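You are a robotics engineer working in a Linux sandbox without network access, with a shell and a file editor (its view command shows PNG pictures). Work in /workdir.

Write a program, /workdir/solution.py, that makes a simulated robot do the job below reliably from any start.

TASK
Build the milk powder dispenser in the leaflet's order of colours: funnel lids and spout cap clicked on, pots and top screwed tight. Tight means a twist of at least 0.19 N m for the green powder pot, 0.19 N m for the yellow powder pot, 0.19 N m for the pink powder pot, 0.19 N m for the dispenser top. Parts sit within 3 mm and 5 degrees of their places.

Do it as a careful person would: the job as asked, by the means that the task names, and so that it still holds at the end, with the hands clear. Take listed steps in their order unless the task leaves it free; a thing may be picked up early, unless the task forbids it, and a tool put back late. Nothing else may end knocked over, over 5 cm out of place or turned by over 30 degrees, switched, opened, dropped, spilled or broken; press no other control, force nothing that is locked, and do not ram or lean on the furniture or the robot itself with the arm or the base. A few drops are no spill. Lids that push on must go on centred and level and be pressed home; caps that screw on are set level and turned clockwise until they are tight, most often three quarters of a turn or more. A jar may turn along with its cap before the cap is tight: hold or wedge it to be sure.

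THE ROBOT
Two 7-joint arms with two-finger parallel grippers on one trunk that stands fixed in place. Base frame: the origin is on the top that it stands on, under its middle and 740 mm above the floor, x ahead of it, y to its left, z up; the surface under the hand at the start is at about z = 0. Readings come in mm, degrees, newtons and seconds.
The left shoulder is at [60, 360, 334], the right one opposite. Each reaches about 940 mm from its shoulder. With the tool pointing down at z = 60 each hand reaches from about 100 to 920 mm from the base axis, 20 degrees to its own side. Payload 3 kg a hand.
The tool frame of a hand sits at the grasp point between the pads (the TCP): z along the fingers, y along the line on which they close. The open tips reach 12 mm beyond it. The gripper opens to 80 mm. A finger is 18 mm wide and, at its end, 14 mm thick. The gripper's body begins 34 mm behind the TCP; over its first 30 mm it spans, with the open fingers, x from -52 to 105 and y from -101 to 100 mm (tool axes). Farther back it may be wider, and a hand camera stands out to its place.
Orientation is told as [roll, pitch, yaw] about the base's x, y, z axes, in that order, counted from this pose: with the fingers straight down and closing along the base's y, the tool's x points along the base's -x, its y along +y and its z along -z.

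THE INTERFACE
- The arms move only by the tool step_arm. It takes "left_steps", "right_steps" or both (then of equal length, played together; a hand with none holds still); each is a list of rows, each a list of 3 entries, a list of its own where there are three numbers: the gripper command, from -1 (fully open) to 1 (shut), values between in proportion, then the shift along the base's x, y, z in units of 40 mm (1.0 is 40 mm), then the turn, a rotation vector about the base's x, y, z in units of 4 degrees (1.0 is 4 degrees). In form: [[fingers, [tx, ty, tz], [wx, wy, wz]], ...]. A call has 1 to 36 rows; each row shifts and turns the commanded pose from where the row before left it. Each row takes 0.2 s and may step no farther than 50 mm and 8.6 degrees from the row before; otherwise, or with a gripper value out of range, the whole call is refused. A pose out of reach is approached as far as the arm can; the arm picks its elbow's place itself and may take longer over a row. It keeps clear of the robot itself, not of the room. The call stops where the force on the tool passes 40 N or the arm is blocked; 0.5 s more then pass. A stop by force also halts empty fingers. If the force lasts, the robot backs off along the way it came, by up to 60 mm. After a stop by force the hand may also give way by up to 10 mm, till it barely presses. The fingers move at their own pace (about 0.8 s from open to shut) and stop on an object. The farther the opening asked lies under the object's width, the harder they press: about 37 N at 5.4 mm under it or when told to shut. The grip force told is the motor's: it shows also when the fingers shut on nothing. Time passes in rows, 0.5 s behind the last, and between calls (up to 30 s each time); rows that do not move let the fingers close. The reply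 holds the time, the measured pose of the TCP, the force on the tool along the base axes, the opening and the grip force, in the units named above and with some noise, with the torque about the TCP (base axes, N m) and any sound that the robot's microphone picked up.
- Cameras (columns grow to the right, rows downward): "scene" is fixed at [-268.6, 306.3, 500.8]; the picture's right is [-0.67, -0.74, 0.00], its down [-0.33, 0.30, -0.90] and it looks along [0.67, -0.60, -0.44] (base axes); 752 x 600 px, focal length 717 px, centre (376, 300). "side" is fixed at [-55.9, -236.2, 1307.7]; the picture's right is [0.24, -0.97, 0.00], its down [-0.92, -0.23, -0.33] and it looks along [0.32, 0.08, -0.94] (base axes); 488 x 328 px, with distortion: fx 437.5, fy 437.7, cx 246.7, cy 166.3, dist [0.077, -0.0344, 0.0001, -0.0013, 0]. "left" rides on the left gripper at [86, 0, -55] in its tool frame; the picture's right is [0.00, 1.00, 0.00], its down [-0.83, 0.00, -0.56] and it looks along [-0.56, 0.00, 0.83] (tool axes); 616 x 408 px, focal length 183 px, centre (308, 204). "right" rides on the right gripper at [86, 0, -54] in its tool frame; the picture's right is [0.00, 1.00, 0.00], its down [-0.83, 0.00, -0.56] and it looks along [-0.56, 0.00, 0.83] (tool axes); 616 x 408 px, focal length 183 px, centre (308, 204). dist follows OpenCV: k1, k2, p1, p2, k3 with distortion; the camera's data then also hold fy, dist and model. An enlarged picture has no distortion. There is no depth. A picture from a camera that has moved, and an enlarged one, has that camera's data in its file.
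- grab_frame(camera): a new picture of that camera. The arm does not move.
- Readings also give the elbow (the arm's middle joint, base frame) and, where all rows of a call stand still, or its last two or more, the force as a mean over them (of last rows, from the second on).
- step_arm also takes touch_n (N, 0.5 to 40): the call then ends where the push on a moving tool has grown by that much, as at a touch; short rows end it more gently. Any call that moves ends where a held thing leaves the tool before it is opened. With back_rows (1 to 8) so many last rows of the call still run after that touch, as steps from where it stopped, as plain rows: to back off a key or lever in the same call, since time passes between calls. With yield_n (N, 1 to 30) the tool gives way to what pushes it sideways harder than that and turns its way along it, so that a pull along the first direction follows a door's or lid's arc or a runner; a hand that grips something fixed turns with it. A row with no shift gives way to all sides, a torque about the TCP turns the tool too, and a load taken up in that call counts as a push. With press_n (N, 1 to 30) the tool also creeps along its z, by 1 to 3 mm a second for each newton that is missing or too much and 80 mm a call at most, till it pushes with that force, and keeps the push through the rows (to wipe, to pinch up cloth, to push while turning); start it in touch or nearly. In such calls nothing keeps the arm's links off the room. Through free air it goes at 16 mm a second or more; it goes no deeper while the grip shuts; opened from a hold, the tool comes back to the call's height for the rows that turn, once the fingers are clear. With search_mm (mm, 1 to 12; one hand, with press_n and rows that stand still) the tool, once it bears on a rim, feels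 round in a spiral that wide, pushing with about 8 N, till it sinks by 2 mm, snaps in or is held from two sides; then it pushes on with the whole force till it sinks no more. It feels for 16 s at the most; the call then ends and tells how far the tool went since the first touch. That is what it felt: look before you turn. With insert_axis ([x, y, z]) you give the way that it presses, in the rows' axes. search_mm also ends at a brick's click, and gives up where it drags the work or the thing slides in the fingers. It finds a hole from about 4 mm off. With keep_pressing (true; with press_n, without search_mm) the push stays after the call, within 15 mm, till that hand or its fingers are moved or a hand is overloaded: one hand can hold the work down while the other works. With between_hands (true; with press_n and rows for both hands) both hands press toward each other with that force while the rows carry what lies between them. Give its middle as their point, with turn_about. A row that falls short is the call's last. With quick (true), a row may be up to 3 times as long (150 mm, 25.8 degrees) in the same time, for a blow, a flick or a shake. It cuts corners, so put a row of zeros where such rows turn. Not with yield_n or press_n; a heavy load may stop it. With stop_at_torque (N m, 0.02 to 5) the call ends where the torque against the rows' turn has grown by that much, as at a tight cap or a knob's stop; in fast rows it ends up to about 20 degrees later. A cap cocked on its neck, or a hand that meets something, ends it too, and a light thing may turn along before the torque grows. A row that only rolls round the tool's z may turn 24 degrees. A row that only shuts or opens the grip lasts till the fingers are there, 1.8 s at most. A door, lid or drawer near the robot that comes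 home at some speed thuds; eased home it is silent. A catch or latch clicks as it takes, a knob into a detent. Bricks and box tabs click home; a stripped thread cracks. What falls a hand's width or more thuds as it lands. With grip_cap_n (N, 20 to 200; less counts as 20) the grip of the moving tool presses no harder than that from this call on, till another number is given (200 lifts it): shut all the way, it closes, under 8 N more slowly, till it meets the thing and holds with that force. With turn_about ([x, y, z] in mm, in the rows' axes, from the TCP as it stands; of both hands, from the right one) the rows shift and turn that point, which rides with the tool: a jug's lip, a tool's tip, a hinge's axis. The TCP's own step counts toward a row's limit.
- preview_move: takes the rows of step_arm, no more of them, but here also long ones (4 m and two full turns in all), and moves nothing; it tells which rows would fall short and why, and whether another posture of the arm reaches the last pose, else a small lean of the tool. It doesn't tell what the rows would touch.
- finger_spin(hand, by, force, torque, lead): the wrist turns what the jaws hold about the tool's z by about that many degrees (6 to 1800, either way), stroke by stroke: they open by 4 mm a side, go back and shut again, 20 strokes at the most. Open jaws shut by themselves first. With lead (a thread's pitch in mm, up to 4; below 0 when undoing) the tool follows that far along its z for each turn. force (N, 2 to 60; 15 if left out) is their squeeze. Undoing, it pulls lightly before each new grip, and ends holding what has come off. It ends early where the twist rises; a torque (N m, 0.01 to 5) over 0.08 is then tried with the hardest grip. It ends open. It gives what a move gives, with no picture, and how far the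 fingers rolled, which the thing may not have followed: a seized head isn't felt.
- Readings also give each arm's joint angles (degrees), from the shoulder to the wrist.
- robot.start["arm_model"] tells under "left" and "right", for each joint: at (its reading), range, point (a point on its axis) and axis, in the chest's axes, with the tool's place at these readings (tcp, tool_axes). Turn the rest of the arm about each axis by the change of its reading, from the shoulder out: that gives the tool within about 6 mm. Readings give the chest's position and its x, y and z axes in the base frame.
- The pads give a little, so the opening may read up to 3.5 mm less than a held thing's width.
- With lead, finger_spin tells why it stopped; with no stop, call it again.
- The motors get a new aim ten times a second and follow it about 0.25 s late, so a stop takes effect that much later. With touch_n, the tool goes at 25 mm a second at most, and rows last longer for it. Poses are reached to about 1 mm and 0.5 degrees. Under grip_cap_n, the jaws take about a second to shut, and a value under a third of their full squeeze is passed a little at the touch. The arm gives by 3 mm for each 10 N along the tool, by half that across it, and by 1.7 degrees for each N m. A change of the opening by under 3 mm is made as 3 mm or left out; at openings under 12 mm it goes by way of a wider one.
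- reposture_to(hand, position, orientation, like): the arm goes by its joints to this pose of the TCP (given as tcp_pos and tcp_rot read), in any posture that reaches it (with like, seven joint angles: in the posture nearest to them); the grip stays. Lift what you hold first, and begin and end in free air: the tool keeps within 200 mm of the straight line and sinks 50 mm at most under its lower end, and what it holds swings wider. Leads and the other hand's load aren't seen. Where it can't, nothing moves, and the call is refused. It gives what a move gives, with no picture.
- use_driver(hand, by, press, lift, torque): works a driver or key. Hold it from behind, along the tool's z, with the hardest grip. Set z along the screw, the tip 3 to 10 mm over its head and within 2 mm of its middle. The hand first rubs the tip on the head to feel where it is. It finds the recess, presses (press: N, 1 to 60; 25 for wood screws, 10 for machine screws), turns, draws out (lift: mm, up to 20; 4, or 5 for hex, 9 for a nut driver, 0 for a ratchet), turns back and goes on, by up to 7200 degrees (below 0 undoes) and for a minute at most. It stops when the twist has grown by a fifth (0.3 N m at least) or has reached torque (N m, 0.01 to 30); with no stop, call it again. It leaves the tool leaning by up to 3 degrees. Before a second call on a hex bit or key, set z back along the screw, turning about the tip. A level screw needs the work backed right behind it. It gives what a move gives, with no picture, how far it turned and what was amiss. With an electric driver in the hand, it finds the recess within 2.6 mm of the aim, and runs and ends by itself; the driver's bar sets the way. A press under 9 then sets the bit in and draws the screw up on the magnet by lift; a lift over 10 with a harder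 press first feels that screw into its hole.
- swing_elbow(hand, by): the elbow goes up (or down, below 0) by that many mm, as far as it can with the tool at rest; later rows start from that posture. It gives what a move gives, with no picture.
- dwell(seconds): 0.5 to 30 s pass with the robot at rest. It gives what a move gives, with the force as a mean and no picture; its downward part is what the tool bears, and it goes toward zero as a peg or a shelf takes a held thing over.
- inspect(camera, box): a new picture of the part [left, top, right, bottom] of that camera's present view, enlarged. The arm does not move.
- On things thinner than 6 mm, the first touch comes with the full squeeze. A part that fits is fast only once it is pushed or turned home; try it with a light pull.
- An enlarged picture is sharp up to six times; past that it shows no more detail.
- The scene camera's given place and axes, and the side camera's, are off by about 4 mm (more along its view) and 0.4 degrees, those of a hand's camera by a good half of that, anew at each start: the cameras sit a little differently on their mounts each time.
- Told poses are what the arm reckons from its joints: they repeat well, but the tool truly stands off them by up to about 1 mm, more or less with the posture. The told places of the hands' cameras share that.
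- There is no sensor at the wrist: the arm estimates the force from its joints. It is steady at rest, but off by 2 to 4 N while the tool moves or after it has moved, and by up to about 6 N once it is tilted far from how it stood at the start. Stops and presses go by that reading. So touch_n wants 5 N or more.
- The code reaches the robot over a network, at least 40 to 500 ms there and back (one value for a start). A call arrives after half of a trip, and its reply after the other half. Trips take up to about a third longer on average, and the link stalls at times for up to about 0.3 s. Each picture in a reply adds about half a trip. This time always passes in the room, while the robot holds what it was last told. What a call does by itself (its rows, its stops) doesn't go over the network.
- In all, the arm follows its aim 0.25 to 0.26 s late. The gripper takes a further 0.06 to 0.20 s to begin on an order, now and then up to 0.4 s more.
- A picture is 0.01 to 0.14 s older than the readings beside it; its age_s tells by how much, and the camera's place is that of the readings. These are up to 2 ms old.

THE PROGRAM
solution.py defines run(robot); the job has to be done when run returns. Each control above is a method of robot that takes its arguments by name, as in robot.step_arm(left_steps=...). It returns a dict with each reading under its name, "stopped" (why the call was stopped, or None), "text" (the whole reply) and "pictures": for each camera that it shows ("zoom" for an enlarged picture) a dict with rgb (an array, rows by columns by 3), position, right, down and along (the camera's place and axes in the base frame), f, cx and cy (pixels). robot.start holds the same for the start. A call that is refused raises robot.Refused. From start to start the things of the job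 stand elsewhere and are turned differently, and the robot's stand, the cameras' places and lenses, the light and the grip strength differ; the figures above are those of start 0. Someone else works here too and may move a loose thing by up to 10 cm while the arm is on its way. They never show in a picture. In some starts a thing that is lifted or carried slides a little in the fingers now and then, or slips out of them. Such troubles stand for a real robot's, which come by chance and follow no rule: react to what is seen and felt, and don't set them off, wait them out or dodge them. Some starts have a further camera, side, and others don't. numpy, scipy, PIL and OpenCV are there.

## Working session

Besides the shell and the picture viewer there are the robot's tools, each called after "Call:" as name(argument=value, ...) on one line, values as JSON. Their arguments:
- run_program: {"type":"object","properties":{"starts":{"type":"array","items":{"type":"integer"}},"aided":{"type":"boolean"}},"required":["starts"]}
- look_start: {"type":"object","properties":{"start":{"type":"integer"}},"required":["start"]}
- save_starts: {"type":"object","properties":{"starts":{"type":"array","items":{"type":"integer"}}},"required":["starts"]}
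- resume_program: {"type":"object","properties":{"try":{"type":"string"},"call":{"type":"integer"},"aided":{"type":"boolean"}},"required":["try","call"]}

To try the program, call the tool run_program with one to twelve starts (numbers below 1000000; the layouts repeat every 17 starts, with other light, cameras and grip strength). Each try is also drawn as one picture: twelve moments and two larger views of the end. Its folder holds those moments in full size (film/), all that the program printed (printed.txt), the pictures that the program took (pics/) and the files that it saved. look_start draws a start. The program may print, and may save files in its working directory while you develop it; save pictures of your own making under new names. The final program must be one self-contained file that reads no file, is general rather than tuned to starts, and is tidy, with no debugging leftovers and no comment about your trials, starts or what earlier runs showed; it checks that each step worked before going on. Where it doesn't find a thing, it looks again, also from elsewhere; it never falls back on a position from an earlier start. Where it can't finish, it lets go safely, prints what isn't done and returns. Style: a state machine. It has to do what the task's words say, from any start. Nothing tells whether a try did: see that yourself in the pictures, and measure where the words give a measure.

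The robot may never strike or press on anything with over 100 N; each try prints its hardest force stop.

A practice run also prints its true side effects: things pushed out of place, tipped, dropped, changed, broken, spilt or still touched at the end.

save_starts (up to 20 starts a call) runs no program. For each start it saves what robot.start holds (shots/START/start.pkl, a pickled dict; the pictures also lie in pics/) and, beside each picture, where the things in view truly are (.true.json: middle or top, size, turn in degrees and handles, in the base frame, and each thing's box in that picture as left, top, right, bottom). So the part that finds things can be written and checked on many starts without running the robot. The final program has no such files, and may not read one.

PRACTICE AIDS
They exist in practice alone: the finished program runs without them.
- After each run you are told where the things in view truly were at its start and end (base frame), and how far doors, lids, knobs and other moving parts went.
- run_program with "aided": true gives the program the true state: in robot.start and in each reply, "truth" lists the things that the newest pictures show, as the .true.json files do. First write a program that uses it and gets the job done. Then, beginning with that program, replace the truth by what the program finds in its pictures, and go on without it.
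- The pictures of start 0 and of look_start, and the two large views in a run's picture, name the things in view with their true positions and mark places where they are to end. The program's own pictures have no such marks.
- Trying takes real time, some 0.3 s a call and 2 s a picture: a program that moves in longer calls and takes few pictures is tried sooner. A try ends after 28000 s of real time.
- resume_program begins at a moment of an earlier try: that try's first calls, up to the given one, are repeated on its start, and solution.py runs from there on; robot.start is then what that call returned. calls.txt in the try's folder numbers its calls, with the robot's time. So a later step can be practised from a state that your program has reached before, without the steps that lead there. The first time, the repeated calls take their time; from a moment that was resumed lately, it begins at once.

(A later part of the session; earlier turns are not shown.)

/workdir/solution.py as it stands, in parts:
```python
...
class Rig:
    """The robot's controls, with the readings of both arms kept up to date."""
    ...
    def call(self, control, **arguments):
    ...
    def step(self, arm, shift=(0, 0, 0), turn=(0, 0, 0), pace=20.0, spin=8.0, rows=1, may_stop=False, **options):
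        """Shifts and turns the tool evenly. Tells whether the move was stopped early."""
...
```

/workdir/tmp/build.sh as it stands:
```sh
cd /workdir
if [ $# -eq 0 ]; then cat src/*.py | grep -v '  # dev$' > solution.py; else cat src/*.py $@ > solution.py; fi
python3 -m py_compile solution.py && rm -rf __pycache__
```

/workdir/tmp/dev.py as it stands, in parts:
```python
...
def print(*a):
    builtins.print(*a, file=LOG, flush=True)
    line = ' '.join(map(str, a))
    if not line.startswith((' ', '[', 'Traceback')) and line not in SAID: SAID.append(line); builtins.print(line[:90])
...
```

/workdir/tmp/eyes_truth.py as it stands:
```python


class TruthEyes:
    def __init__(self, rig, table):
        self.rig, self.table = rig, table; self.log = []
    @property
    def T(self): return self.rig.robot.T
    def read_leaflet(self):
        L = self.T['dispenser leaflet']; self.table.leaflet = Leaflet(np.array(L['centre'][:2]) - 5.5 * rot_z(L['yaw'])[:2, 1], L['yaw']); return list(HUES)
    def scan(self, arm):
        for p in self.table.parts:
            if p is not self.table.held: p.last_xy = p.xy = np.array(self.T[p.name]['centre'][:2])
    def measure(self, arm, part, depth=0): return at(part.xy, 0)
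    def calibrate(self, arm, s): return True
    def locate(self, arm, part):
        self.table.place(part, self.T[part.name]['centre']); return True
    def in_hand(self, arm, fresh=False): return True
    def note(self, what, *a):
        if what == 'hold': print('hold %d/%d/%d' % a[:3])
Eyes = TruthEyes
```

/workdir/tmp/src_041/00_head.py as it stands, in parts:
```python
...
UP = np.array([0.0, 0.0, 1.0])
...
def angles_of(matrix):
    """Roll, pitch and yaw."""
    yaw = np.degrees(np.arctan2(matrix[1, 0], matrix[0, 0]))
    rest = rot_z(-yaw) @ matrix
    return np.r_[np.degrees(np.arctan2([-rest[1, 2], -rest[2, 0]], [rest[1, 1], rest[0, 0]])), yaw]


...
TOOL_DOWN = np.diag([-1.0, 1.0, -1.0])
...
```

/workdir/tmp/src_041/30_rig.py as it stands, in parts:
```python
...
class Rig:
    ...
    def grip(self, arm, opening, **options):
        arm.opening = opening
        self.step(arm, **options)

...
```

View /workdir/tmp/m.png

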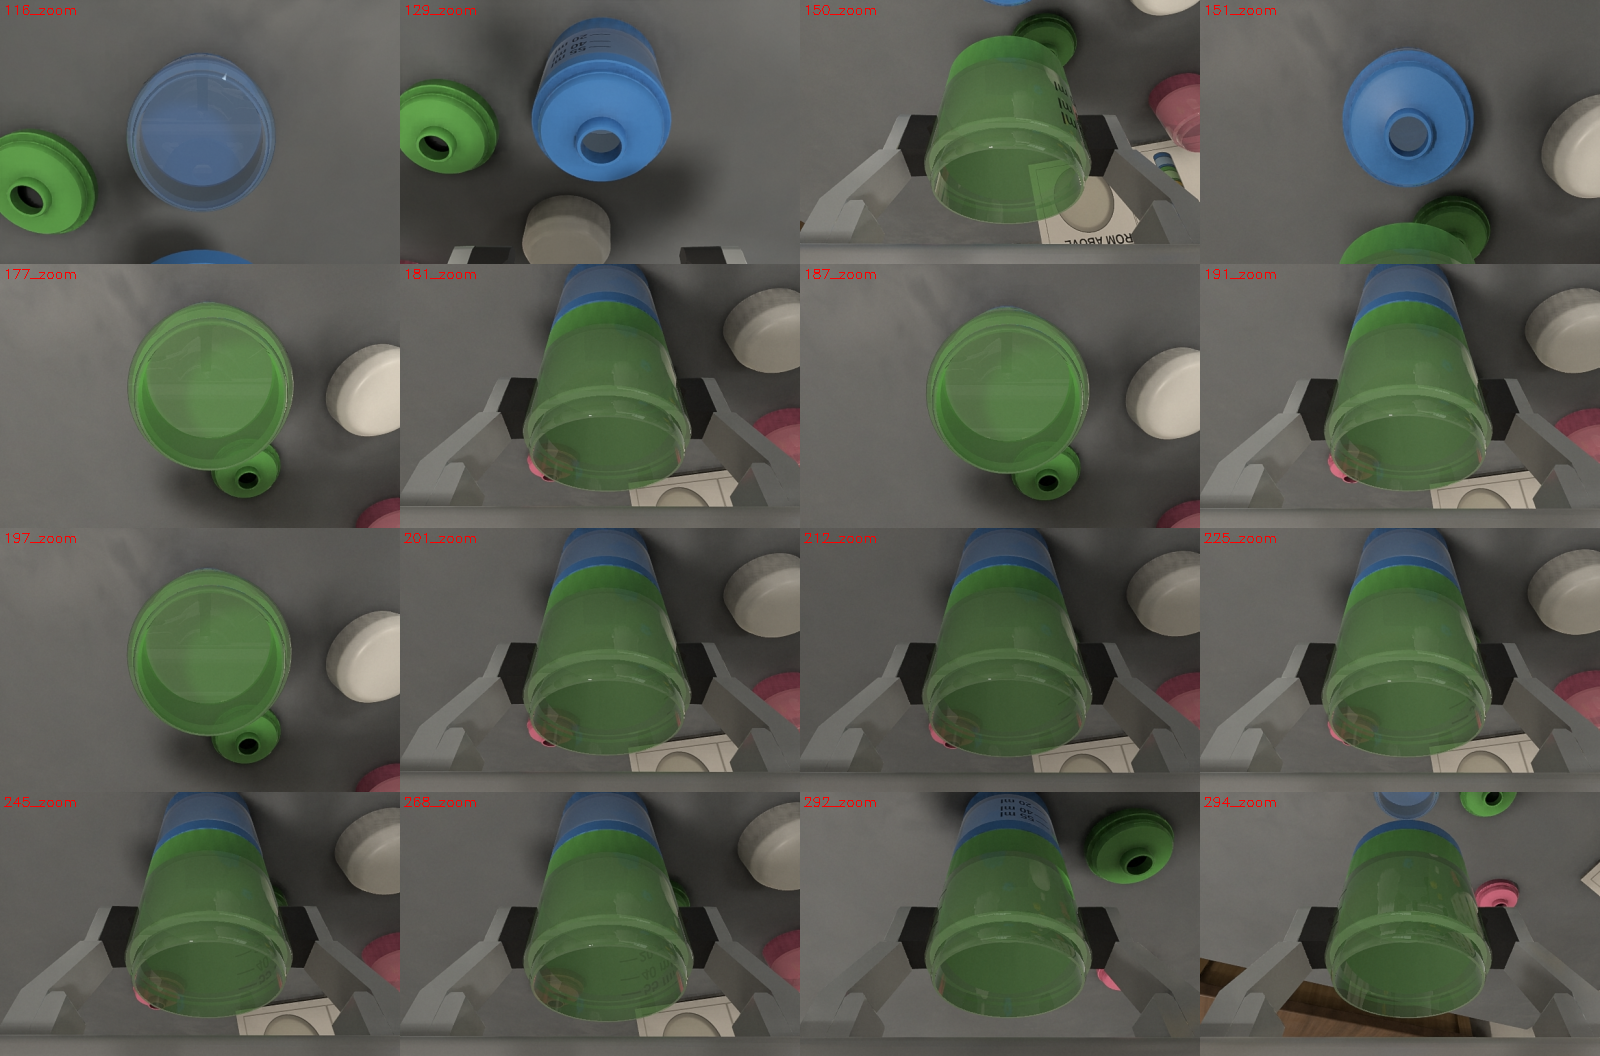

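```bash
cd /workdir && cp solution.py tmp/sol_041_check.py && cmp tmp/sol_041.py solution.py && cat > tmp/e21.py <<'E'

def run(robot):
    rig = Rig(robot); arm = rig.arms[0]; arm.opening = 0.0
    def truth(tag):
        r = rig.call('grab_frame', camera='scene'); T = {t['name']: t for t in r.get('truth', [])}
        print(tag, *[f"{n[:9]} {np.round(T[n]['centre'],1)} t{T[n]['tilt']} y{T[n]['yaw']}" for n in ('blue powder pot', 'blue funnel lid', 'green powder pot') if n in T])
        print('    pos', arm.pos, 'F', arm.force, 'M', arm.moment, 'w', arm.width, rig.sounds); rig.sounds.clear()
    print(robot.start['text'][:600])
    truth('start')
    print(arm.joints)
    r = rig.call('step_arm', right_steps=[[1, [0,0,0], [0,0,-185/24/4]]]*24, press_n=24.0); print(r['text'][:300]); truth('stroke')
    rig.step(arm, rows=5); truth('still')
    rig.step(arm, rows=5, press_n=2.0); truth('eased')
E
sh tmp/build.sh tmp/e21.py
```

```text
(no output)
```

Call:
resume_program(try="041_start124", call=141, aided=true)

```text
start 124: the program ran to its end; ended at 235 s after 7 calls; force stops 1, the hardest at 44 N; side effects: pd pot green is still touched; picture: runs/042_start124/film.png
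truly, at the start (base frame, mm): blue powder pot middle [283.0, -322.0, 26.0], turned 49.0 degrees; blue funnel lid middle [167.0, -243.0, 12.0], turned 141.0 degrees; green powder pot middle [627.0, -363.0, 26.0], turned -107.0 degrees; green funnel lid middle [419.0, -248.0, 12.0], turned 138.0 degrees; yellow powder pot middle [142.0, 113.0, 26.0], turned -106.0 degrees; yellow funnel lid middle [169.0, -23.0, 12.0], turned 89.0 degrees; pink powder pot middle [401.0, -87.0, 26.0], turned -154.0 degrees; pink funnel lid middle [580.0, -263.0, 12.0], turned -61.0 degrees; spout cap middle [273.0, -108.0, 6.0], turned -106.0 degrees; dispenser top middle [321.0, -209.0, 14.0], turned -58.0 degrees; dispenser leaflet middle [493.0, 57.0, 133.0], turned -42.0 degrees
truly, at the end (base frame, mm): blue powder pot middle [358.0, -321.0, 27.0], turned 48.0 degrees; blue funnel lid middle [359.0, -320.0, 59.0], turned 94.0 degrees; green powder pot middle [360.0, -320.0, 82.0], turned -141.0 degrees; green funnel lid middle [419.0, -248.0, 12.0], turned 138.0 degrees; yellow powder pot middle [142.0, 113.0, 26.0], turned -106.0 degrees; yellow funnel lid middle [169.0, -23.0, 12.0], turned 89.0 degrees; pink powder pot middle [401.0, -87.0, 26.0], turned -154.0 degrees; pink funnel lid middle [580.0, -263.0, 12.0], turned -61.0 degrees; spout cap middle [273.0, -108.0, 6.0], turned -106.0 degrees; dispenser top middle [321.0, -209.0, 14.0], turned -58.0 degrees; dispenser leaflet middle [493.0, 57.0, 133.0], turned -42.0 degrees
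time: 229.5
left_tcp_pos: [343.9, 122.0, 688.9]
left_tcp_rot: [0.2, 0.1, -85.0]
left_wrist_force: [-0.3, -0.3, 0.1]
left_mean force: [-0.2, -0.32, 0.11]
left_moment: [0.19, -0.06, 0.01]
left_grip_width: 44.1
left_finger_force: 0.1
left_joint angles: [38.8, -20.1, 0.9, 85.2, 0.1, 114.9, -45.3]
left_elbow: [35.0, 378.0, 658.9]
right_tcp_pos: [357.4, -320.6, 90.2]
right_tcp_rot: [-0.4, -0.2, 30.0]
right_wrist_force: [-0.3, -0.8, -0.8]
right_mean force: [-0.66, -0.85, -0.87]
right_moment: [0.06, -0.29, 0.12]
right_grip_width: 57.3
right_finger_force: 45.2
right_joint angles: [-45.7, -9.0, 64.0, 17
start blue powd [ 359. -320.   26.] t0 y44.0 blue funn [ 359. -320.   58.] t0 y90.0 green pow [ 359. -320.   81.] t0 y-132.0
    pos [ 357.4 -320.6   90.2] F [-0.3 -0.8 -0.8] M [ 0.06 -0.29  0.12] w 57.3 []
[-45.7  -9.   64.  172.1  33.8  14.  -45. ]
time: 230.8
left_tcp_pos: [344.0, 121.9, 688.9]
left_tcp_rot: [0.2, 0.1, -85.0]
left_wrist_force: [0.5, -0.3, 1.0]
left_moment: [0.23, 0.09, 0.13]
left_grip_width: 44.1
left_finger_force: 0.0
left_joint angles: [38.8, -20.1, 0.9, 85.1, 0.1, 114.9, -45.3]
left_elbow: [35.0, 378.0, 658.9]
right_tcp_po
stroke blue powd [ 359. -321.   27.] t2 y48.0 blue funn [ 360. -320.   59.] t2 y94.0 green pow [ 361. -320.   82.] t2 y-141.0
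    pos [ 360.6 -319.9   90. ] F [-0.7  0.1  1.5] M [-0.17 -0.15 -0.05] w 57.3 []
still blue powd [ 359. -321.   27.] t2 y48.0 blue funn [ 360. -320.   59.] t2 y94.0 green pow [ 361. -320.   82.] t2 y-141.0
    pos [ 360.5 -319.7   90.1] F [-0.4  0.1 -0.3] M [-0.12 -0.15 -0.05] w 57.3 []
eased blue powd [ 358. -321.   27.] t2 y48.0 blue funn [ 359. -320.   59.] t2 y94.0 green pow [ 360. -320.   82.] t2 y-141.0
    pos [ 359.7 -320.1   90.1] F [ 0.   0.6 -0.5] M [-0.15 -0.19 -0.02] w 57.3 []
```

```bash
cd /workdir && cat > tmp/e21.py <<'E'

def run(robot):
    rig = Rig(robot); arm = rig.arms[0]; arm.opening = 0.0
    np.set_printoptions(precision=1, suppress=True, linewidth=200)
    print(arm.low, arm.high)
    def show(tag): print(tag, 'pos', arm.pos, 'rot', angles_of(arm.axes @ TOOL_DOWN), 'F', arm.force, 'M', arm.moment * 10, 'j', arm.joints, rig.sounds); rig.sounds.clear()
    show('start')
    for f in (8, 14, 20, 24):
        s = rig.step(arm, rows=6, press_n=f, may_stop=True); show(f'press {f} {s}')
    for k in range(6):
        s = rig.step(arm, turn=-24 * UP, press_n=24.0, may_stop=True); show(f'turn {s}')
    rig.step(arm, rows=5, press_n=2.0); show('eased')
E
sh tmp/build.sh tmp/e21.py
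```

```text
(no output)
```

Call:
resume_program(try="041_start124", call=141)

```text
start 124: the program ran to its end; ended at 246 s after 11 calls; force stops 1, the hardest at 40 N; side effects: pd pot green is still touched; picture: runs/043_start124/film.png
truly, at the start (base frame, mm): blue powder pot middle [283.0, -322.0, 26.0], turned 49.0 degrees; blue funnel lid middle [167.0, -243.0, 12.0], turned 141.0 degrees; green powder pot middle [627.0, -363.0, 26.0], turned -107.0 degrees; green funnel lid middle [419.0, -248.0, 12.0], turned 138.0 degrees; yellow powder pot middle [142.0, 113.0, 26.0], turned -106.0 degrees; yellow funnel lid middle [169.0, -23.0, 12.0], turned 89.0 degrees; pink powder pot middle [401.0, -87.0, 26.0], turned -154.0 degrees; pink funnel lid middle [580.0, -263.0, 12.0], turned -61.0 degrees; spout cap middle [273.0, -108.0, 6.0], turned -106.0 degrees; dispenser top middle [321.0, -209.0, 14.0], turned -58.0 degrees; dispenser leaflet middle [493.0, 57.0, 133.0], turned -42.0 degrees
truly, at the end (base frame, mm): blue powder pot middle [361.0, -321.0, 26.0], turned 3.0 degrees; blue funnel lid middle [361.0, -321.0, 58.0], turned 39.0 degrees; green powder pot middle [361.0, -321.0, 80.0], turned 99.0 degrees; green funnel lid middle [419.0, -248.0, 12.0], turned 138.0 degrees; yellow powder pot middle [142.0, 113.0, 26.0], turned -106.0 degrees; yellow funnel lid middle [169.0, -23.0, 12.0], turned 89.0 degrees; pink powder pot middle [401.0, -87.0, 26.0], turned -154.0 degrees; pink funnel lid middle [580.0, -263.0, 12.0], turned -61.0 degrees; spout cap middle [273.0, -108.0, 6.0], turned -106.0 degrees; dispenser top middle [321.0, -209.0, 14.0], turned -58.0 degrees; dispenser leaflet middle [493.0, 57.0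, 133.0], turned -42.0 degrees
[-164.  -99. -164.    6. -164.  -33. -209.] [164.  99. 164. 174. 164. 179. 119.]
start pos [ 357.4 -320.6   90.2] rot [-0.4 -0.2 30. ] F [-0.3 -0.8 -0.8] M [ 0.6 -2.9  1.2] j [-45.7  -9.   64.  172.1  33.8  14.  -45. ] []
press 8 False pos [ 358.5 -320.2   90.5] rot [-0.4 -0.2 30. ] F [-1.6 -0.8  9.2] M [ 0.3 -1.1 -0.4] j [-46.1  -8.8  64.2 172.   33.3  13.8 -44.7] []
press 14 False pos [ 359.3 -320.2   90. ] rot [-0.4 -0.1 30.1] F [-7.3 -2.3 21.3] M [-0.3  0.2  0.3] j [-46.6  -8.6  64.4 171.8  32.5  13.9 -44.3] []
press 20 False pos [ 359.4 -320.1   90. ] rot [-0.4 -0.2 30.1] F [-4.1 -1.8 19.3] M [-0.7 -0.2  1.3] j [-46.3  -8.5  64.2 171.9  32.8  13.7 -44.4] []
press 24 False pos [ 359.8 -320.    90. ] rot [-0.4 -0.2 30.1] F [-9.5 -2.3 28.1] M [-0.2 -0.1  0.8] j [-46.5  -8.4  64.3 171.8  32.5  13.7 -44.3] []
turn False pos [ 360.3 -319.6   90.1] rot [-0.4 -0.1  6. ] F [-9.8 -1.4 28.8] M [-0.3 -0.4  0.1] j [-50.1  -9.2  68.7 171.4  34.5  14.5 -21.3] []
turn False pos [ 360.1 -319.4   89.6] rot [ -0.2  -0.6 -18.1] F [-3.4  2.4 24.2] M [ 0.5 -0.1  1.1] j [-53.   -9.9  72.7 171.2  38.5  14.4   0.1] []
turn False pos [ 360.6 -319.2   89.3] rot [ -0.2  -0.4 -41.6] F [-1.3  0.1 17.8] M [-1.2 -4.   0.8] j [-56.7 -11.3  77.3 170.5  41.7  16.   21.4] []
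turn False pos [ 360.7 -320.2   89.2] rot [ -0.2  -0.5 -65.8] F [ 0.8 -0.5 20.4] M [-1.2 -1.2  1.4] j [-59.9 -13.2  81.6 169.8  46.4  17.6  42.2] []
turn False pos [ 360.2 -321.    89.2] rot [ -0.1  -0.2 -89.9] F [ 0.8 -2.4 15.5] M [-2.6 -1.   1.1] j [-61.9 -15.9  84.7 169.2  52.2  19.9  62. ] []
turn True pos [ 360.4 -320.5   89.2] rot [ -0.3  -0.3 -98.3] F [-1.  -0.9  1.5] M [ 0.3 -0.8 -0.6] j [-62.6 -17.   85.8 168.8  53.6  21.1  69.6] []
eased pos [ 360.6 -320.5   89.2] rot [ -0.3  -0.3 -98.5] F [-0.7 -0.8  0.3] M [ 0.4 -1.2 -0.5] j [-62.7 -17.   85.8 168.8  53.5  21.1  69.7] []
```

```bash
cd /workdir && cat > tmp/e22.py <<'E'
TRIES = 11
E
sh tmp/build.sh tmp/dev.py tmp/e22.py
```

```text
(no output)
```

Call:
run_program(starts=[124], aided=true)

```text
start 124: the program ran to its end; ended at 898 s after 588 calls; force stops 1, the hardest at 45 N; side effects: none; picture: runs/044_start124/film.png
truly, at the start (base frame, mm): blue powder pot middle [283.0, -322.0, 26.0], turned 49.0 degrees; blue funnel lid middle [167.0, -243.0, 12.0], turned 141.0 degrees; green powder pot middle [627.0, -363.0, 26.0], turned -107.0 degrees; green funnel lid middle [419.0, -248.0, 12.0], turned 138.0 degrees; yellow powder pot middle [142.0, 113.0, 26.0], turned -106.0 degrees; yellow funnel lid middle [169.0, -23.0, 12.0], turned 89.0 degrees; pink powder pot middle [401.0, -87.0, 26.0], turned -154.0 degrees; pink funnel lid middle [580.0, -263.0, 12.0], turned -61.0 degrees; spout cap middle [273.0, -108.0, 6.0], turned -106.0 degrees; dispenser top middle [321.0, -209.0, 14.0], turned -58.0 degrees; dispenser leaflet middle [493.0, 57.0, 133.0], turned -42.0 degrees
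truly, at the end (base frame, mm): blue powder pot middle [358.0, -325.0, 26.0], turned -143.0 degrees; blue funnel lid middle [358.0, -325.0, 58.0], turned 125.0 degrees; green powder pot middle [358.0, -325.0, 80.0], turned -152.0 degrees; green funnel lid middle [358.0, -325.0, 112.0], turned 118.0 degrees; yellow powder pot middle [358.0, -325.0, 134.0], turned -174.0 degrees; yellow funnel lid middle [358.0, -325.0, 166.0], turned 168.0 degrees; pink powder pot middle [358.0, -325.0, 189.0], turned -29.0 degrees; pink funnel lid middle [358.0, -325.0, 221.0], turned -85.0 degrees; spout cap middle [358.0, -325.0, 233.0], turned 19.0 degrees; dispenser top middle [358.0, -325.0, 231.0], turned -128.0 degrees; dispenser leaflet middle [493.0, 57.0, 133.0], turned -42.0 degrees
screw: the right hand was stopped: stopped in row 3 (right hand): the force on the tool pa
grasp: the left fingers shut to 0.0 mm, not 18.5
tighten: the other hand cannot reach the lid
The dispenser is built.
```

```bash
cd /workdir && grep -n "stroke\|twisted\|pressed\|heard\|^\[" runs/044_start124/log.txt | head -50 | cut -c1-200
```

```text
2:[8] search blue funnel lid right score 23 lean -0 spot None
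18:[18] search blue funnel lid left score 19 lean -0 spot None
23:[22] search blue funnel lid left score 21 lean -0 spot None
26:[30] calibrate blue funnel lid right score 16 lean -0 spot None
32:[41] calibrate blue funnel lid left score 20 lean -0 spot None
41:[52] go_empty blue funnel lid left score 17 lean -0 spot [ 360. -320.]
45:[62] put_down blue funnel lid left score 19 lean 0 spot [ 360. -320.]
47:[70] go_empty blue funnel lid left score 16 lean 15 spot [260. -40.]
51:[81] put_down blue funnel lid left score 19 lean 15 spot [260. -40.]
53:[87] go_empty blue funnel lid left score 22 lean -0 spot None
57:[97] carry blue funnel lid left score 15 lean -0 spot None
61:   call 106 step_arm ['heard: snap']
62:  pressed blue funnel lid 45.29928940322048 ['heard: snap'] true z 46.0 rel 17.0 base [360.0, -322.0, 26.0] 0
64:[116] go_empty green powder pot right score 21 lean -0 spot None
68:[127] carry green powder pot right score 2 lean -0 spot None
72:  stroke green powder pot 2.3 []
73:  stroke green powder pot 2.1 []
75:[148] go_empty green powder pot right score 16 lean -0 spot None
78:  stroke green powder pot 0.7 []
85:  twisted green powder pot 56.6 [ 3.3 -0.1 -1.2] [-4.9  0.2 -0.8] [] true z 8.0 rel 85.0 base [356.0, -323.0, 127.0] 0
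87:[194] go_empty green funnel lid left score 15 lean -0 spot None
96:[210] go_empty green funnel lid left score 20 lean -0 spot None
104:[220] go_empty green funnel lid right score 19 lean -45 spot [ 440. -220.]
110:[235] put_down green funnel lid right score 23 lean -45 spot [ 440. -220.]
112:[242] go_empty green funnel lid right score 20 lean -0 spot None
118:[255] carry green funnel lid right score 3 lean -0 spot None
122:   call 264 step_arm ['heard: snap']
123:  pressed green funnel lid 45.30219742594471 ['heard: snap'] true z 46.0 rel 7.0 base [357.0, -323.0, 26.0] 0
125:[272] go_empty yellow powder pot right score 15 lean -0 spot None
129:[287] carry yellow powder pot right score -18 lean -0 spot None
133:  stroke yellow powder pot 2.2 []
134:  stroke yellow powder pot 2.1 []
135:  stroke yellow powder pot 1.5 []
136:  stroke yellow powder pot 0.6 []
138:[322] go_empty yellow powder pot left score 17 lean -0 spot None
141:  stroke yellow powder pot 0.2 []
146:  twisted yellow powder pot 56.6 [-0.1  1.6 -1.5] [ 0.   0.5 -0.4] [] true z 8.0 rel 67.0 base [357.0, -323.0, 51.0] 0
148:[366] go_empty yellow funnel lid left score 18 lean -0 spot None
152:[377] carry yellow funnel lid left score 15 lean -0 spot None
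156:   call 386 step_arm ['heard: snap']
157:  pressed yellow funnel lid 45.19999999999999 ['heard: snap'] true z 46.0 rel 26.0 base [357.0, -324.0, 26.0] 0
159:[398] go_empty pink powder pot right score 21 lean -0 spot None
163:[409] carry pink powder pot right score -1 lean -0 spot None
167:  stroke pink powder pot 2.4 []
168:  stroke pink powder pot 2.6 []
169:  stroke pink powder pot 1.1 []
176:  twisted pink powder pot 56.6 [0.2 2.4 1.1] [-1.  -0.3 -0.9] [] true z 9.0 rel 162.0 base [357.0, -325.0, 26.0] 0
178:[464] go_empty pink funnel lid right score 18 lean -0 spot None
182:[473] carry pink funnel lid right score 11 lean -0 spot None
186:   call 480 step_arm ['heard: snap']
```

```bash
cd /workdir && sed -n '87,121p;136,141p' runs/044_start124/log.txt | cut -c1-220; cat tmp/mock.py
```

```text
[194] go_empty green funnel lid left score 15 lean -0 spot None
    cand #53 yellow powder pot 1 [186.  51.  26.] -> [179.  84.  26.] rise 0 up [0. 0. 1.] q 0.24 c 0 s 1.00 true [142. 113.  26.] tilt 0
    cand #54 dispenser top 1 [ 324. -260.   14.] -> [ 343. -265.   14.] rise 0 up [0. 0. 1.] q 0.08 c 0 s 1.00 true [ 321. -209.   14.] tilt 0
    cand #55 dispenser top 1 [ 380. -218.   14.] -> [ 375. -227.   14.] rise 0 up [0. 0. 1.] q 0.11 c 0 s 1.00 true [ 321. -209.   14.] tilt 0
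    cand #56 dispenser top 1 [ 356. -142.   14.] -> [ 354. -122.   14.] rise 0 up [0. 0. 1.] q 0.09 c 0 s 1.00 true [ 321. -209.   14.] tilt 0
  scan #52 left grelid [-0. -0.] pinpot [0. 1.]
  measure #57 green funnel lid left err [ 0.31 -0.38] z 0.8 q 0.59 tilt 0
   TRUTH MOVED green funnel lid [419.0, -248.0, 12.0] [436.0, -323.0, 12.0] 0
grasp: the left fingers shut to 0.0 mm, not 18.5
[210] go_empty green funnel lid left score 20 lean -0 spot None
    cand #59 green funnel lid 1 [ 436. -320.   12.] -> [ 436. -323.   12.] rise 0 up [0. 0. 1.] q 0.73 c 0 s 1.00 true [ 436. -323.   12.] tilt 0
    cand #59 green powder pot 1 [ 436. -320.   12.] -> [ 436. -320.   26.] rise 0 up [0. 0. 1.] q 0.00 c 0 s 1.00 true [ 357. -323.   80.] tilt 0
    cand #60 yellow powder pot 1 [180.  54.  26.] -> [179.  83.  26.] rise 0 up [0. 0. 1.] q 0.25 c 0 s 1.00 true [142. 113.  26.] tilt 0
    cand #61 dispenser top 1 [ 318. -272.   14.] -> [ 302. -285.   14.] rise 0 up [0. 0. 1.] q 0.00 c 0 s 1.00 true [ 321. -209.   14.] tilt 0
    cand #62 dispenser top 1 [ 398. -236.   14.] -> [ 395. -235.   14.] rise 0 up [0. 0. 1.] q 0.10 c 0 s 1.00 true [ 321. -209.   14.] tilt 0
    cand #63 dispenser top 1 [ 356. -142.   14.] -> [ 357. -124.   14.] rise 0 up [0. 0. 1.] q 0.09 c 0 s 1.00 true [ 321. -209.   14.] tilt 0
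  scan #58 left grelid [-0. -0.] pinpot [0. 1.]
[220] go_empty green funnel lid right score 19 lean -45 spot [ 440. -220.]
    cand #65 yellow funnel lid 1 [192. -48.  12.] -> [171. -26.  12.] rise 0 up [0. 0. 1.] q 0.40 c 0 s 1.00 true [169. -23.  12.] tilt 0
    cand #65 yellow powder pot 1 [192. -48.  12.] -> [171. -23.  26.] rise 0 up [0. 0. 1.] q 0.42 c 0 s 1.00 true [142. 113.  26.] tilt 0
  scan #64 right grelid [-1. -1.] distop [-2.  1.]
  measure #66 green funnel lid right err [-0.86 -0.17] z 0.9 q 0.68 tilt 0
  in_hand #67 green funnel lid [ 0.75  0.17 -0.12 -0.58] q 0.66 fresh true [-0.68 -0.07 -0.69] 0 w 18.3
[235] put_down green funnel lid right score 23 lean -45 spot [ 440. -220.]
  in_hand #68 green funnel lid [ 0.01  0.05 -0.15  1.01] q 0.65  true [-0.54  1.19 -0.54] 0 w 18.3
[242] go_empty green funnel lid right score 20 lean -0 spot None
    cand #70 pink powder pot 1 [396. -34.  26.] -> [387. -26.  26.] rise 0 up [0. 0. 1.] q 0.19 c 0 s 1.00 true [401. -87.  26.] tilt 0
    cand #71 pink powder pot 1 [ 424. -112.   26.] -> [401. -86.  26.] rise 0 up [0. 0. 1.] q 0.58 c 0 s 1.00 true [401. -87.  26.] tilt 0
  scan #69 right grelid [-0.  0.] pinpot [0. 1.] pinlid [-1. -0.] distop [-1.  0.]
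  measure #72 green funnel lid right err [-0.56  0.56] z 0.5 q 0.59 tilt 0
  in_hand #73 green funnel lid [-0.28  0.29  0.1   0.36] q 0.57 fresh true [-0.71 -0.56  0.  ] 0 w 18.7
[255] carry green funnel lid right score 3 lean -0 spot None
  in_hand #74 green funnel lid [-0.17  0.03 -0.12  0.15] q 0.63  true [-0.18  0.71  0.5 ] 0 w 18.7
  measure #75 green powder pot right err [-0.8   0.18] z -1.0 q 0.60 tilt 0
  landed green funnel lid 47.4
  stroke yellow powder pot 0.6 []
tighten: the other hand cannot reach the lid
[322] go_empty yellow powder pot left score 17 lean -0 spot None
  measure #82 yellow powder pot left err [-0.96 -0.06] z 1.0 q 0.69 tilt 0
  in_hand #83 yellow powder pot [ 0.57 -0.1   0.08  0.82] q 0.63  true [ 0.71 -0.42  0.  ] 0 w 56.6
  stroke yellow powder pot 0.2 []
"""Kinematic stand-in for the robot, to test planning without the simulator."""
import sys,pickle,glob,json,time,os,copy
import numpy as np
class Mock:
    class Refused(Exception): pass
    def __init__(s,ns,i,things=None):
        s.ns=ns; st=pickle.load(open(f'/workdir/shots/{i}/start.pkl','rb'))
        s.T={}
        for f in glob.glob(f'/workdir/shots/{i}/pics/*.true.json'):
            for t in json.load(open(f))['things']: s.T[t['name']]=t
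        if things: things(s.T)
        s.A={h:ns['Arm'](h,st) for h in('left','right')}; s.J={h:a.joints for h,a in s.A.items()}; s.W={'left':80.,'right':80.}
        s.held={}; s.tw=0; s.n=0; s.stack=[]; s.travel=0
        s.start=dict(st,truth=list(copy.deepcopy(s.T).values()))
    def reply(s,text='',stopped=None):
        ns=s.ns; r={'text':text,'stopped':stopped,'truth':list(copy.deepcopy(s.T).values()),'pictures':{}}; s.n+=1
        for h,a in s.A.items():
            p,R=a.tool(s.J[h]); r.update({h+'_tcp_pos':p,h+'_tcp_rot':ns['Rotation'].from_matrix(R@ns['TOOL_DOWN']).as_euler('xyz',degrees=True),h+'_joint angles':s.J[h],h+'_wrist_force':[0,0,0],h+'_moment':[0,0,-s.tw],h+'_grip_width':s.W[h]})
        return r
    def setj(s,h,J):
        d=s.A[h].tool(J)[0]-s.A[h].tool(s.J[h])[0]; s.J[h]=J
        if s.held.get(h):
            for n in (s.stack if s.held[h] in s.stack and len(s.stack)>1 else [s.held[h]]): s.T[n]['centre']=list(np.array(s.T[n]['centre'])+d)
    def step_arm(s,left_steps=None,right_steps=None,**k):
        h='left' if left_steps else 'right'; rows=left_steps or right_steps; a=s.A[h]
        sh=np.sum([r[1] for r in rows],0)*40; tu=np.sum([r[2] for r in rows],0)*4; w=(1-rows[0][0])*40; text=''; stop=None
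        p,R=a.tool(s.J[h])
        if w<1 and s.W[h]>w and not s.held.get(h) and abs(R[2,2])>.5:
            n=min(s.T,key=lambda n:np.linalg.norm(np.array(s.T[n]['centre'])-p)+(0 if not s.stack or n not in s.stack[:-1] else 99)); s.held[h]=n; s.W[h]=18.5 if 'lid' in n else s.T[n]['size'][0]
        elif w<1 and abs(R[2,2])<.5 and not s.held.get(h): s.W[h]=58
        elif w>1: s.W[h]=w; s.held[h]=None; s.tw=0
        if abs(tu[2]+2)<.01: s.tw+=.2
        if 'touch_n' in k and s.held.get(h):
            n=s.held[h]; t=s.T[n]; foot=t['centre'][2]-t['size'][2]/2
            if n in s.stack or n=='blue powder pot': floor=s.stack.index(n)//2*54 if n in s.stack else 0
            elif np.linalg.norm(np.array(t['centre'][:2])-s.T['blue powder pot']['centre'][:2])>30: floor=0
            else:
                if not s.stack: s.stack.append('blue powder pot')
                b=[m for m in s.stack if ('pot' if 'lid' in n else 'lid') in m][-1]; floor=s.T[b]['centre'][2]-s.T[b]['size'][2]/2+(47 if 'lid' in n else 19 if 'cap' in n else 13.4)
            if foot+sh[2]<floor: sh[2]=floor-foot; stop='touch'; s.pending=n
        if k.get('press_n',0)>5 and s.held.get(h):
            n=s.held[h]
            if n not in s.stack:
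                sh[2]-=1 if 'lid' in n else 1.5 if 'cap' in n else 5.4; text='heard: snap' if 'lid' in n or 'cap' in n else ''
                s.setj(h,a.follow(s.J[h],sh)[-1]); sh=sh*0; s.stack.append(n)
        path=a.follow(s.J[h],sh,tu)
        if a.slack(path).min()<0: text='out of reach'; print('LIMIT',path[0].round(),path[-1].round()); path=np.clip(path,a.low+.1,a.high-.1)
        s.setj(h,path[-1])
        if stop and not s.stack and s.pending=='blue powder pot': s.stack.append(s.pending)
        return s.reply(text,stop)
    def reposture_to(s,hand,position,orientation,like):
        s.travel+=1; s.setj(hand,np.array(like)); return s.reply()
    def pic(s,key):
        r=s.reply(); r['pictures']={key:{'rgb':np.zeros((4,4,3),np.uint8)}}; return r
    def grab_frame(s,camera): return s.pic(camera)
    def inspect(s,camera,box): return s.pic('zoom')
    def dwell(s,seconds): return s.reply()
if __name__=='__main__':
    import io,contextlib,warnings,traceback
    warnings.simplefilter('ignore')
    src=''.join(open(f).read() for f in sorted(glob.glob('/workdir/src/*.py'))+['/workdir/tmp/eyes_truth.py']); os.makedirs('/tmp/mock',exist_ok=True); os.chdir('/tmp/mock')
    for i in map(int,sys.argv[1:]):
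        ns={'__name__':'__main__'}; exec(src,ns); m=Mock(ns,i); t=time.time(); out=io.StringIO(); err=''
        try:
            with contextlib.redirect_stdout(out): j=ns['Job'](m); j.run()
        except Exception as e: err=traceback.format_exc()[-600:] if 'Trouble' not in type(e).__name__ else str(e)
        print(i,'%.0fs'%(time.time()-t),'calls',m.n,'travel',m.travel,'site',j.table.parts[0].xy.round(),j.done,err,[l[:70] for l in out.getvalue().split('\n')[:-1] if not l.startswith('The')][:12],flush=True)
```

```bash
cd /workdir && cat > tmp/e21.py <<'E'

def run(robot):
    rig = Rig(robot); arm = rig.arms[0]; arm.opening = 0.0
    np.set_printoptions(precision=1, suppress=True, linewidth=200)
    def truth(tag):
        r = rig.call('grab_frame', camera='scene'); T = {t['name']: t for t in r.get('truth', [])}
        print(tag, *[f"{np.round(T[n]['centre'])} t{T[n]['tilt']}" for n in ('blue powder pot', 'blue funnel lid', 'green powder pot') if n in T], 'F', arm.force, rig.sounds); rig.sounds.clear()
    home, axes = arm.pos, arm.axes
    for k in range(9):
        s = rig.step(arm, turn=-40 * UP, press_n=24.0, may_stop=True)
        rig.step(arm, 8 * UP, pace=5.0, may_stop=True); truth(f'{k} {s} lifted')
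        rig.step(arm, turn=40 * UP, may_stop=True)
        rig.step(arm, -14 * UP, pace=1.0, touch_n=6.0, may_stop=True)
    for k in range(1, 5):
        rig.step(arm, rows=5, press_n=15.0, may_stop=True)
        s = rig.step(arm, (3.0 * k, 0, 0), rows=4, may_stop=True); truth(f'pry {k} {s}')
        rig.step(arm, (-3.0 * k, 0, 0), rows=4, may_stop=True)
        rig.step(arm, 8 * UP, pace=5.0, may_stop=True); truth(f'  lifted')
        rig.step(arm, -14 * UP, pace=1.0, touch_n=6.0, may_stop=True)
E
sh tmp/build.sh tmp/e21.py
```

```text
(no output)
```

Call:
resume_program(try="041_start124", call=141, aided=true)

```text
start 124: the program ran to its end; ended at 316 s after 73 calls; force stops 3, the hardest at 48 N; side effects: pd pot green is still touched; picture: runs/045_start124/film.png
truly, at the start (base frame, mm): blue powder pot middle [283.0, -322.0, 26.0], turned 49.0 degrees; blue funnel lid middle [167.0, -243.0, 12.0], turned 141.0 degrees; green powder pot middle [627.0, -363.0, 26.0], turned -107.0 degrees; green funnel lid middle [419.0, -248.0, 12.0], turned 138.0 degrees; yellow powder pot middle [142.0, 113.0, 26.0], turned -106.0 degrees; yellow funnel lid middle [169.0, -23.0, 12.0], turned 89.0 degrees; pink powder pot middle [401.0, -87.0, 26.0], turned -154.0 degrees; pink funnel lid middle [580.0, -263.0, 12.0], turned -61.0 degrees; spout cap middle [273.0, -108.0, 6.0], turned -106.0 degrees; dispenser top middle [321.0, -209.0, 14.0], turned -58.0 degrees; dispenser leaflet middle [493.0, 57.0, 133.0], turned -42.0 degrees
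truly, at the end (base frame, mm): blue powder pot middle [368.0, -320.0, 26.0], turned -147.0 degrees; blue funnel lid middle [368.0, -320.0, 58.0], turned -104.0 degrees; green powder pot middle [368.0, -320.0, 80.0], turned -43.0 degrees; green funnel lid middle [419.0, -248.0, 12.0], turned 138.0 degrees; yellow powder pot middle [142.0, 113.0, 26.0], turned -106.0 degrees; yellow funnel lid middle [169.0, -23.0, 12.0], turned 89.0 degrees; pink powder pot middle [401.0, -87.0, 26.0], turned -154.0 degrees; pink funnel lid middle [580.0, -263.0, 12.0], turned -61.0 degrees; spout cap middle [273.0, -108.0, 6.0], turned -106.0 degrees; dispenser top middle [321.0, -209.0, 14.0], turned -58.0 degrees; dispenser leaflet middle [493.0, 57.0, 133.0], turned -42.0 degrees
0 True lifted [ 358. -321.   35.] t2 [ 360. -320.   67.] t2 [ 361. -320.   90.] t2 F [-0.1  0.  -1.7] []
1 True lifted [ 364. -321.   34.] t1 [ 365. -320.   66.] t1 [ 366. -320.   89.] t1 F [-0.6  0.2 -1.1] []
2 True lifted [ 368. -322.   35.] t1 [ 368. -321.   67.] t1 [ 368. -320.   89.] t1 F [-0.1 -1.4 -0.9] []
3 False lifted [ 368. -321.   28.] t1 [ 368. -320.   60.] t1 [ 368. -320.   83.] t1 F [-0.4 -0.9 -1.2] []
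4 False lifted [ 368. -321.   27.] t0 [ 368. -320.   59.] t0 [ 368. -320.   81.] t0 F [-0.3 -0.4 -1.2] []
5 False lifted [ 369. -321.   27.] t0 [ 368. -320.   58.] t0 [ 368. -320.   81.] t0 F [-0.1 -0.9 -1.1] []
6 False lifted [ 368. -320.   26.] t0 [ 367. -320.   58.] t0 [ 367. -320.   80.] t0 F [-0.4 -0.9  1. ] []
7 False lifted [ 368. -321.   26.] t0 [ 368. -320.   58.] t0 [ 368. -320.   80.] t0 F [ 0.7 -1.   0.4] []
8 False lifted [ 368. -321.   26.] t0 [ 368. -320.   58.] t0 [ 368. -320.   80.] t1 F [ 0.6 -0.1  0.8] []
pry 1 False [ 371. -320.   26.] t0 [ 371. -320.   58.] t0 [ 371. -320.   80.] t0 F [-5.7 -1.7 16.2] []
  lifted [ 368. -321.   29.] t1 [ 367. -320.   61.] t1 [ 367. -320.   83.] t1 F [-0.6 -1.  -2.4] []
pry 2 False [ 374. -320.   26.] t0 [ 373. -320.   58.] t0 [ 374. -320.   80.] t0 F [-6.9  0.4 15. ] []
  lifted [ 368. -321.   29.] t1 [ 367. -320.   61.] t1 [ 367. -320.   83.] t1 F [ 0.9 -0.2 -0.8] []
pry 3 False [ 378. -320.   26.] t0 [ 377. -320.   58.] t0 [ 377. -320.   80.] t0 F [-4.2  0.1 11.9] []
  lifted [ 368. -321.   29.] t0 [ 367. -320.   61.] t0 [ 368. -320.   83.] t0 F [-0.5 -0.7 -2. ] []
pry 4 False [ 380. -320.   26.] t0 [ 379. -320.   58.] t0 [ 380. -320.   80.] t0 F [-5.2  0.2 13.1] []
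  lifted [ 368. -320.   29.] t0 [ 368. -320.   61.] t0 [ 368. -320.   83.] t0 F [-0.4  0.1 -1.9] []
```

```bash
cd /workdir && sed -n 148,186p runs/044_start124/calls.txt | awk '{printf "%s:%s:%s ", $1,$2,substr($4,1,4)}'; sed -n 75,86p runs/044_start124/log.txt | cut -c1-200
```

```text
148:228.6:repo 149:228.7:insp 150:230.2:step 151:232.4:step 152:233.2:step 153:234.9:step 154:235.1:insp 155:240.8:step 156:242.4:step 157:243.4:step 158:244.3:step 159:247.0:step 160:249.9:repo 161:251.7:repo 162:253.3:repo 163:255.0:repo 164:256.7:step 165:256.8:insp 166:259.9:step 167:260.1:insp 168:262.8:step 169:264.9:step 170:265.7:step 171:266.5:step 172:267.3:step 173:269.1:step 174:269.9:step 175:270.8:step 176:271.6:step 177:272.5:step 178:272.6:grab 179:273.9:step 180:275.8:step 181:278.2:step 182:282.6:step 183:285.8:step 184:286.9:step 185:288.2:step 186:288.4:insp [148] go_empty green powder pot right score 16 lean -0 spot None
  measure #47 green powder pot right err [-0.33  0.17] z 1.2 q 0.61 tilt 0
  in_hand #48 green powder pot [-0.26 -0.41  0.67  0.1 ] q 0.61  true [ 0.02 -0.33  1.  ] 0 w 56.6
  stroke green powder pot 0.7 []
  hold 90.0 101.0 -0.63 [  48.4    25.64    1.93  132.47  137.88   72.84 -166.15]
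  in_hand #49 green powder pot [0.52 0.19 0.22 0.17] q 0.61 fresh true [-0.09  0.86 -0.  ] 0 w 56.6
  in_hand #50 green powder pot [-0.26  0.15  0.33 -0.29] q 0.62  true [-0.12  0.55  0.2 ] 0 w 56.6
      twist 0.28
      twist 0.23
      twist 0.45
  twisted green powder pot 56.6 [ 3.3 -0.1 -1.2] [-4.9  0.2 -0.8] [] true z 8.0 rel 85.0 base [356.0, -323.0, 127.0] 0
  measure #51 green powder pot right err [-0.37 -0.07] z 0.1 q 0.67 tilt 0
```

```bash
cd /workdir && cat > tmp/e21.py <<'E'

def run(robot):
    rig = Rig(robot); arm, holder = rig.arms; arm.opening = 0.0; holder.opening = 0.0
    np.set_printoptions(precision=1, suppress=True, linewidth=200)
    def truth(tag):
        r = rig.call('grab_frame', camera='scene'); T = {t['name']: t for t in r.get('truth', [])}
        print(tag, *[f"{np.round(T[n]['centre'])} t{T[n]['tilt']}" for n in ('blue powder pot', 'blue funnel lid', 'green powder pot') if n in T], 'F', arm.force, holder.force, holder.width, rig.sounds); rig.sounds.clear()
    truth('start')
    rig.grip(holder, 80.0); rig.step(holder, -18 * UP); rig.grip(holder, 0.0); truth('lower')
    for k in range(8):
        s = rig.step(arm, 1.5 * UP, rows=3, may_stop=True); truth(f'pull {k} {s}')
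    for f in (8, 14, 20, 30):
        s = rig.step(arm, rows=8, press_n=f, may_stop=True); truth(f'press {f} {s}')
E
sh tmp/build.sh tmp/e21.py
```

```text
(no output)
```

Call:
resume_program(try="044_start124", call=178, aided=true)

```text
start 124: the program ran to its end; ended at 298 s after 29 calls; force stops 1, the hardest at 45 N; side effects: pd pot blue is still touched; pd pot green is still touched; picture: runs/046_start124/film.png
truly, at the start (base frame, mm): blue powder pot middle [283.0, -322.0, 26.0], turned 49.0 degrees; blue funnel lid middle [167.0, -243.0, 12.0], turned 141.0 degrees; green powder pot middle [627.0, -363.0, 26.0], turned -107.0 degrees; green funnel lid middle [419.0, -248.0, 12.0], turned 138.0 degrees; yellow powder pot middle [142.0, 113.0, 26.0], turned -106.0 degrees; yellow funnel lid middle [169.0, -23.0, 12.0], turned 89.0 degrees; pink powder pot middle [401.0, -87.0, 26.0], turned -154.0 degrees; pink funnel lid middle [580.0, -263.0, 12.0], turned -61.0 degrees; spout cap middle [273.0, -108.0, 6.0], turned -106.0 degrees; dispenser top middle [321.0, -209.0, 14.0], turned -58.0 degrees; dispenser leaflet middle [493.0, 57.0, 133.0], turned -42.0 degrees
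truly, at the end (base frame, mm): blue powder pot middle [357.0, -319.0, 114.0], turned -54.0 degrees; blue funnel lid middle [358.0, -321.0, 146.0], turned -54.0 degrees; green powder pot middle [358.0, -321.0, 168.0], turned 31.0 degrees; green funnel lid middle [419.0, -248.0, 12.0], turned 138.0 degrees; yellow powder pot middle [142.0, 113.0, 26.0], turned -106.0 degrees; yellow funnel lid middle [169.0, -23.0, 12.0], turned 89.0 degrees; pink powder pot middle [401.0, -87.0, 26.0], turned -154.0 degrees; pink funnel lid middle [580.0, -263.0, 12.0], turned -61.0 degrees; spout cap middle [273.0, -108.0, 6.0], turned -106.0 degrees; dispenser top middle [321.0, -209.0, 14.0], turned -58.0 degrees; dispenser leaflet middle [493.0, 57.0, 133.0], turned -42.0 degrees
start [ 356. -323.  127.] t0 [ 356. -323.  159.] t0 [ 356. -323.  181.] t0 F [-5.3 -0.2 -0.6] [ 3.3  0.  -1.2] 56.6 []
lower [ 356. -323.  127.] t0 [ 356. -323.  159.] t0 [ 356. -323.  181.] t0 F [-3.2  0.2 -1.8] [ 2.  -1.4 -0.3] 56.6 []
pull 0 False [ 356. -323.  127.] t0 [ 356. -323.  159.] t0 [ 356. -323.  182.] t0 F [-3.  -0.3 -2.9] [ 2.2 -1.4  0.8] 56.6 []
pull 1 False [ 356. -323.  129.] t0 [ 356. -323.  161.] t0 [ 356. -323.  183.] t0 F [-3.3 -1.7 -6. ] [ 0.3 -0.3  3.2] 56.6 []
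pull 2 False [ 356. -323.  130.] t0 [ 356. -323.  162.] t0 [ 356. -323.  184.] t0 F [-2.4 -1.3 -6.9] [0.8 0.6 4.4] 56.6 []
pull 3 False [ 356. -323.  131.] t0 [ 356. -323.  163.] t0 [ 356. -323.  185.] t0 F [-2.2 -1.8 -9.7] [0.6 0.6 6.4] 56.6 []
pull 4 False [ 356. -324.  132.] t0 [ 356. -324.  164.] t0 [ 357. -323.  187.] t0 F [ -2.5  -1.5 -12.1] [-0.2  0.7  7.8] 56.6 []
pull 5 False [ 356. -324.  133.] t0 [ 356. -324.  165.] t0 [ 356. -324.  187.] t0 F [ -1.2  -1.2 -13.5] [-0.5  0.5  9.7] 56.6 []
pull 6 False [ 356. -324.  134.] t0 [ 356. -324.  166.] t0 [ 356. -324.  188.] t0 F [ -0.4  -1.9 -14.2] [-1.1  1.6 10.5] 56.6 []
pull 7 False [ 355. -322.  126.] t0 [ 357. -322.  173.] t0 [ 357. -322.  195.] t0 F [-1.8  0.8 -1.4] [-0.9  0.   0.5] 56.6 ['heard: pop']
press 8 False [ 356. -322.  125.] t0 [ 357. -323.  158.] t0 [ 357. -323.  180.] t0 F [-3.4  1.4  6.6] [ 1.3 -2.4 -8.1] 56.6 []
press 14 False [ 356. -321.  122.] t1 [ 357. -322.  155.] t0 [ 357. -322.  177.] t0 F [-3.4  3.5 12.9] [  1.9  -3.7 -13.8] 56.6 []
press 20 False [ 356. -321.  118.] t1 [ 357. -322.  151.] t1 [ 357. -322.  173.] t0 F [-4.5  4.8 18.4] [  3.   -5.6 -20.3] 56.6 []
press 30 False [ 357. -319.  114.] t1 [ 358. -321.  146.] t1 [ 358. -321.  168.] t1 F [-7.   5.  27.7] [  5.3  -6.4 -29.3] 56.6 []
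```

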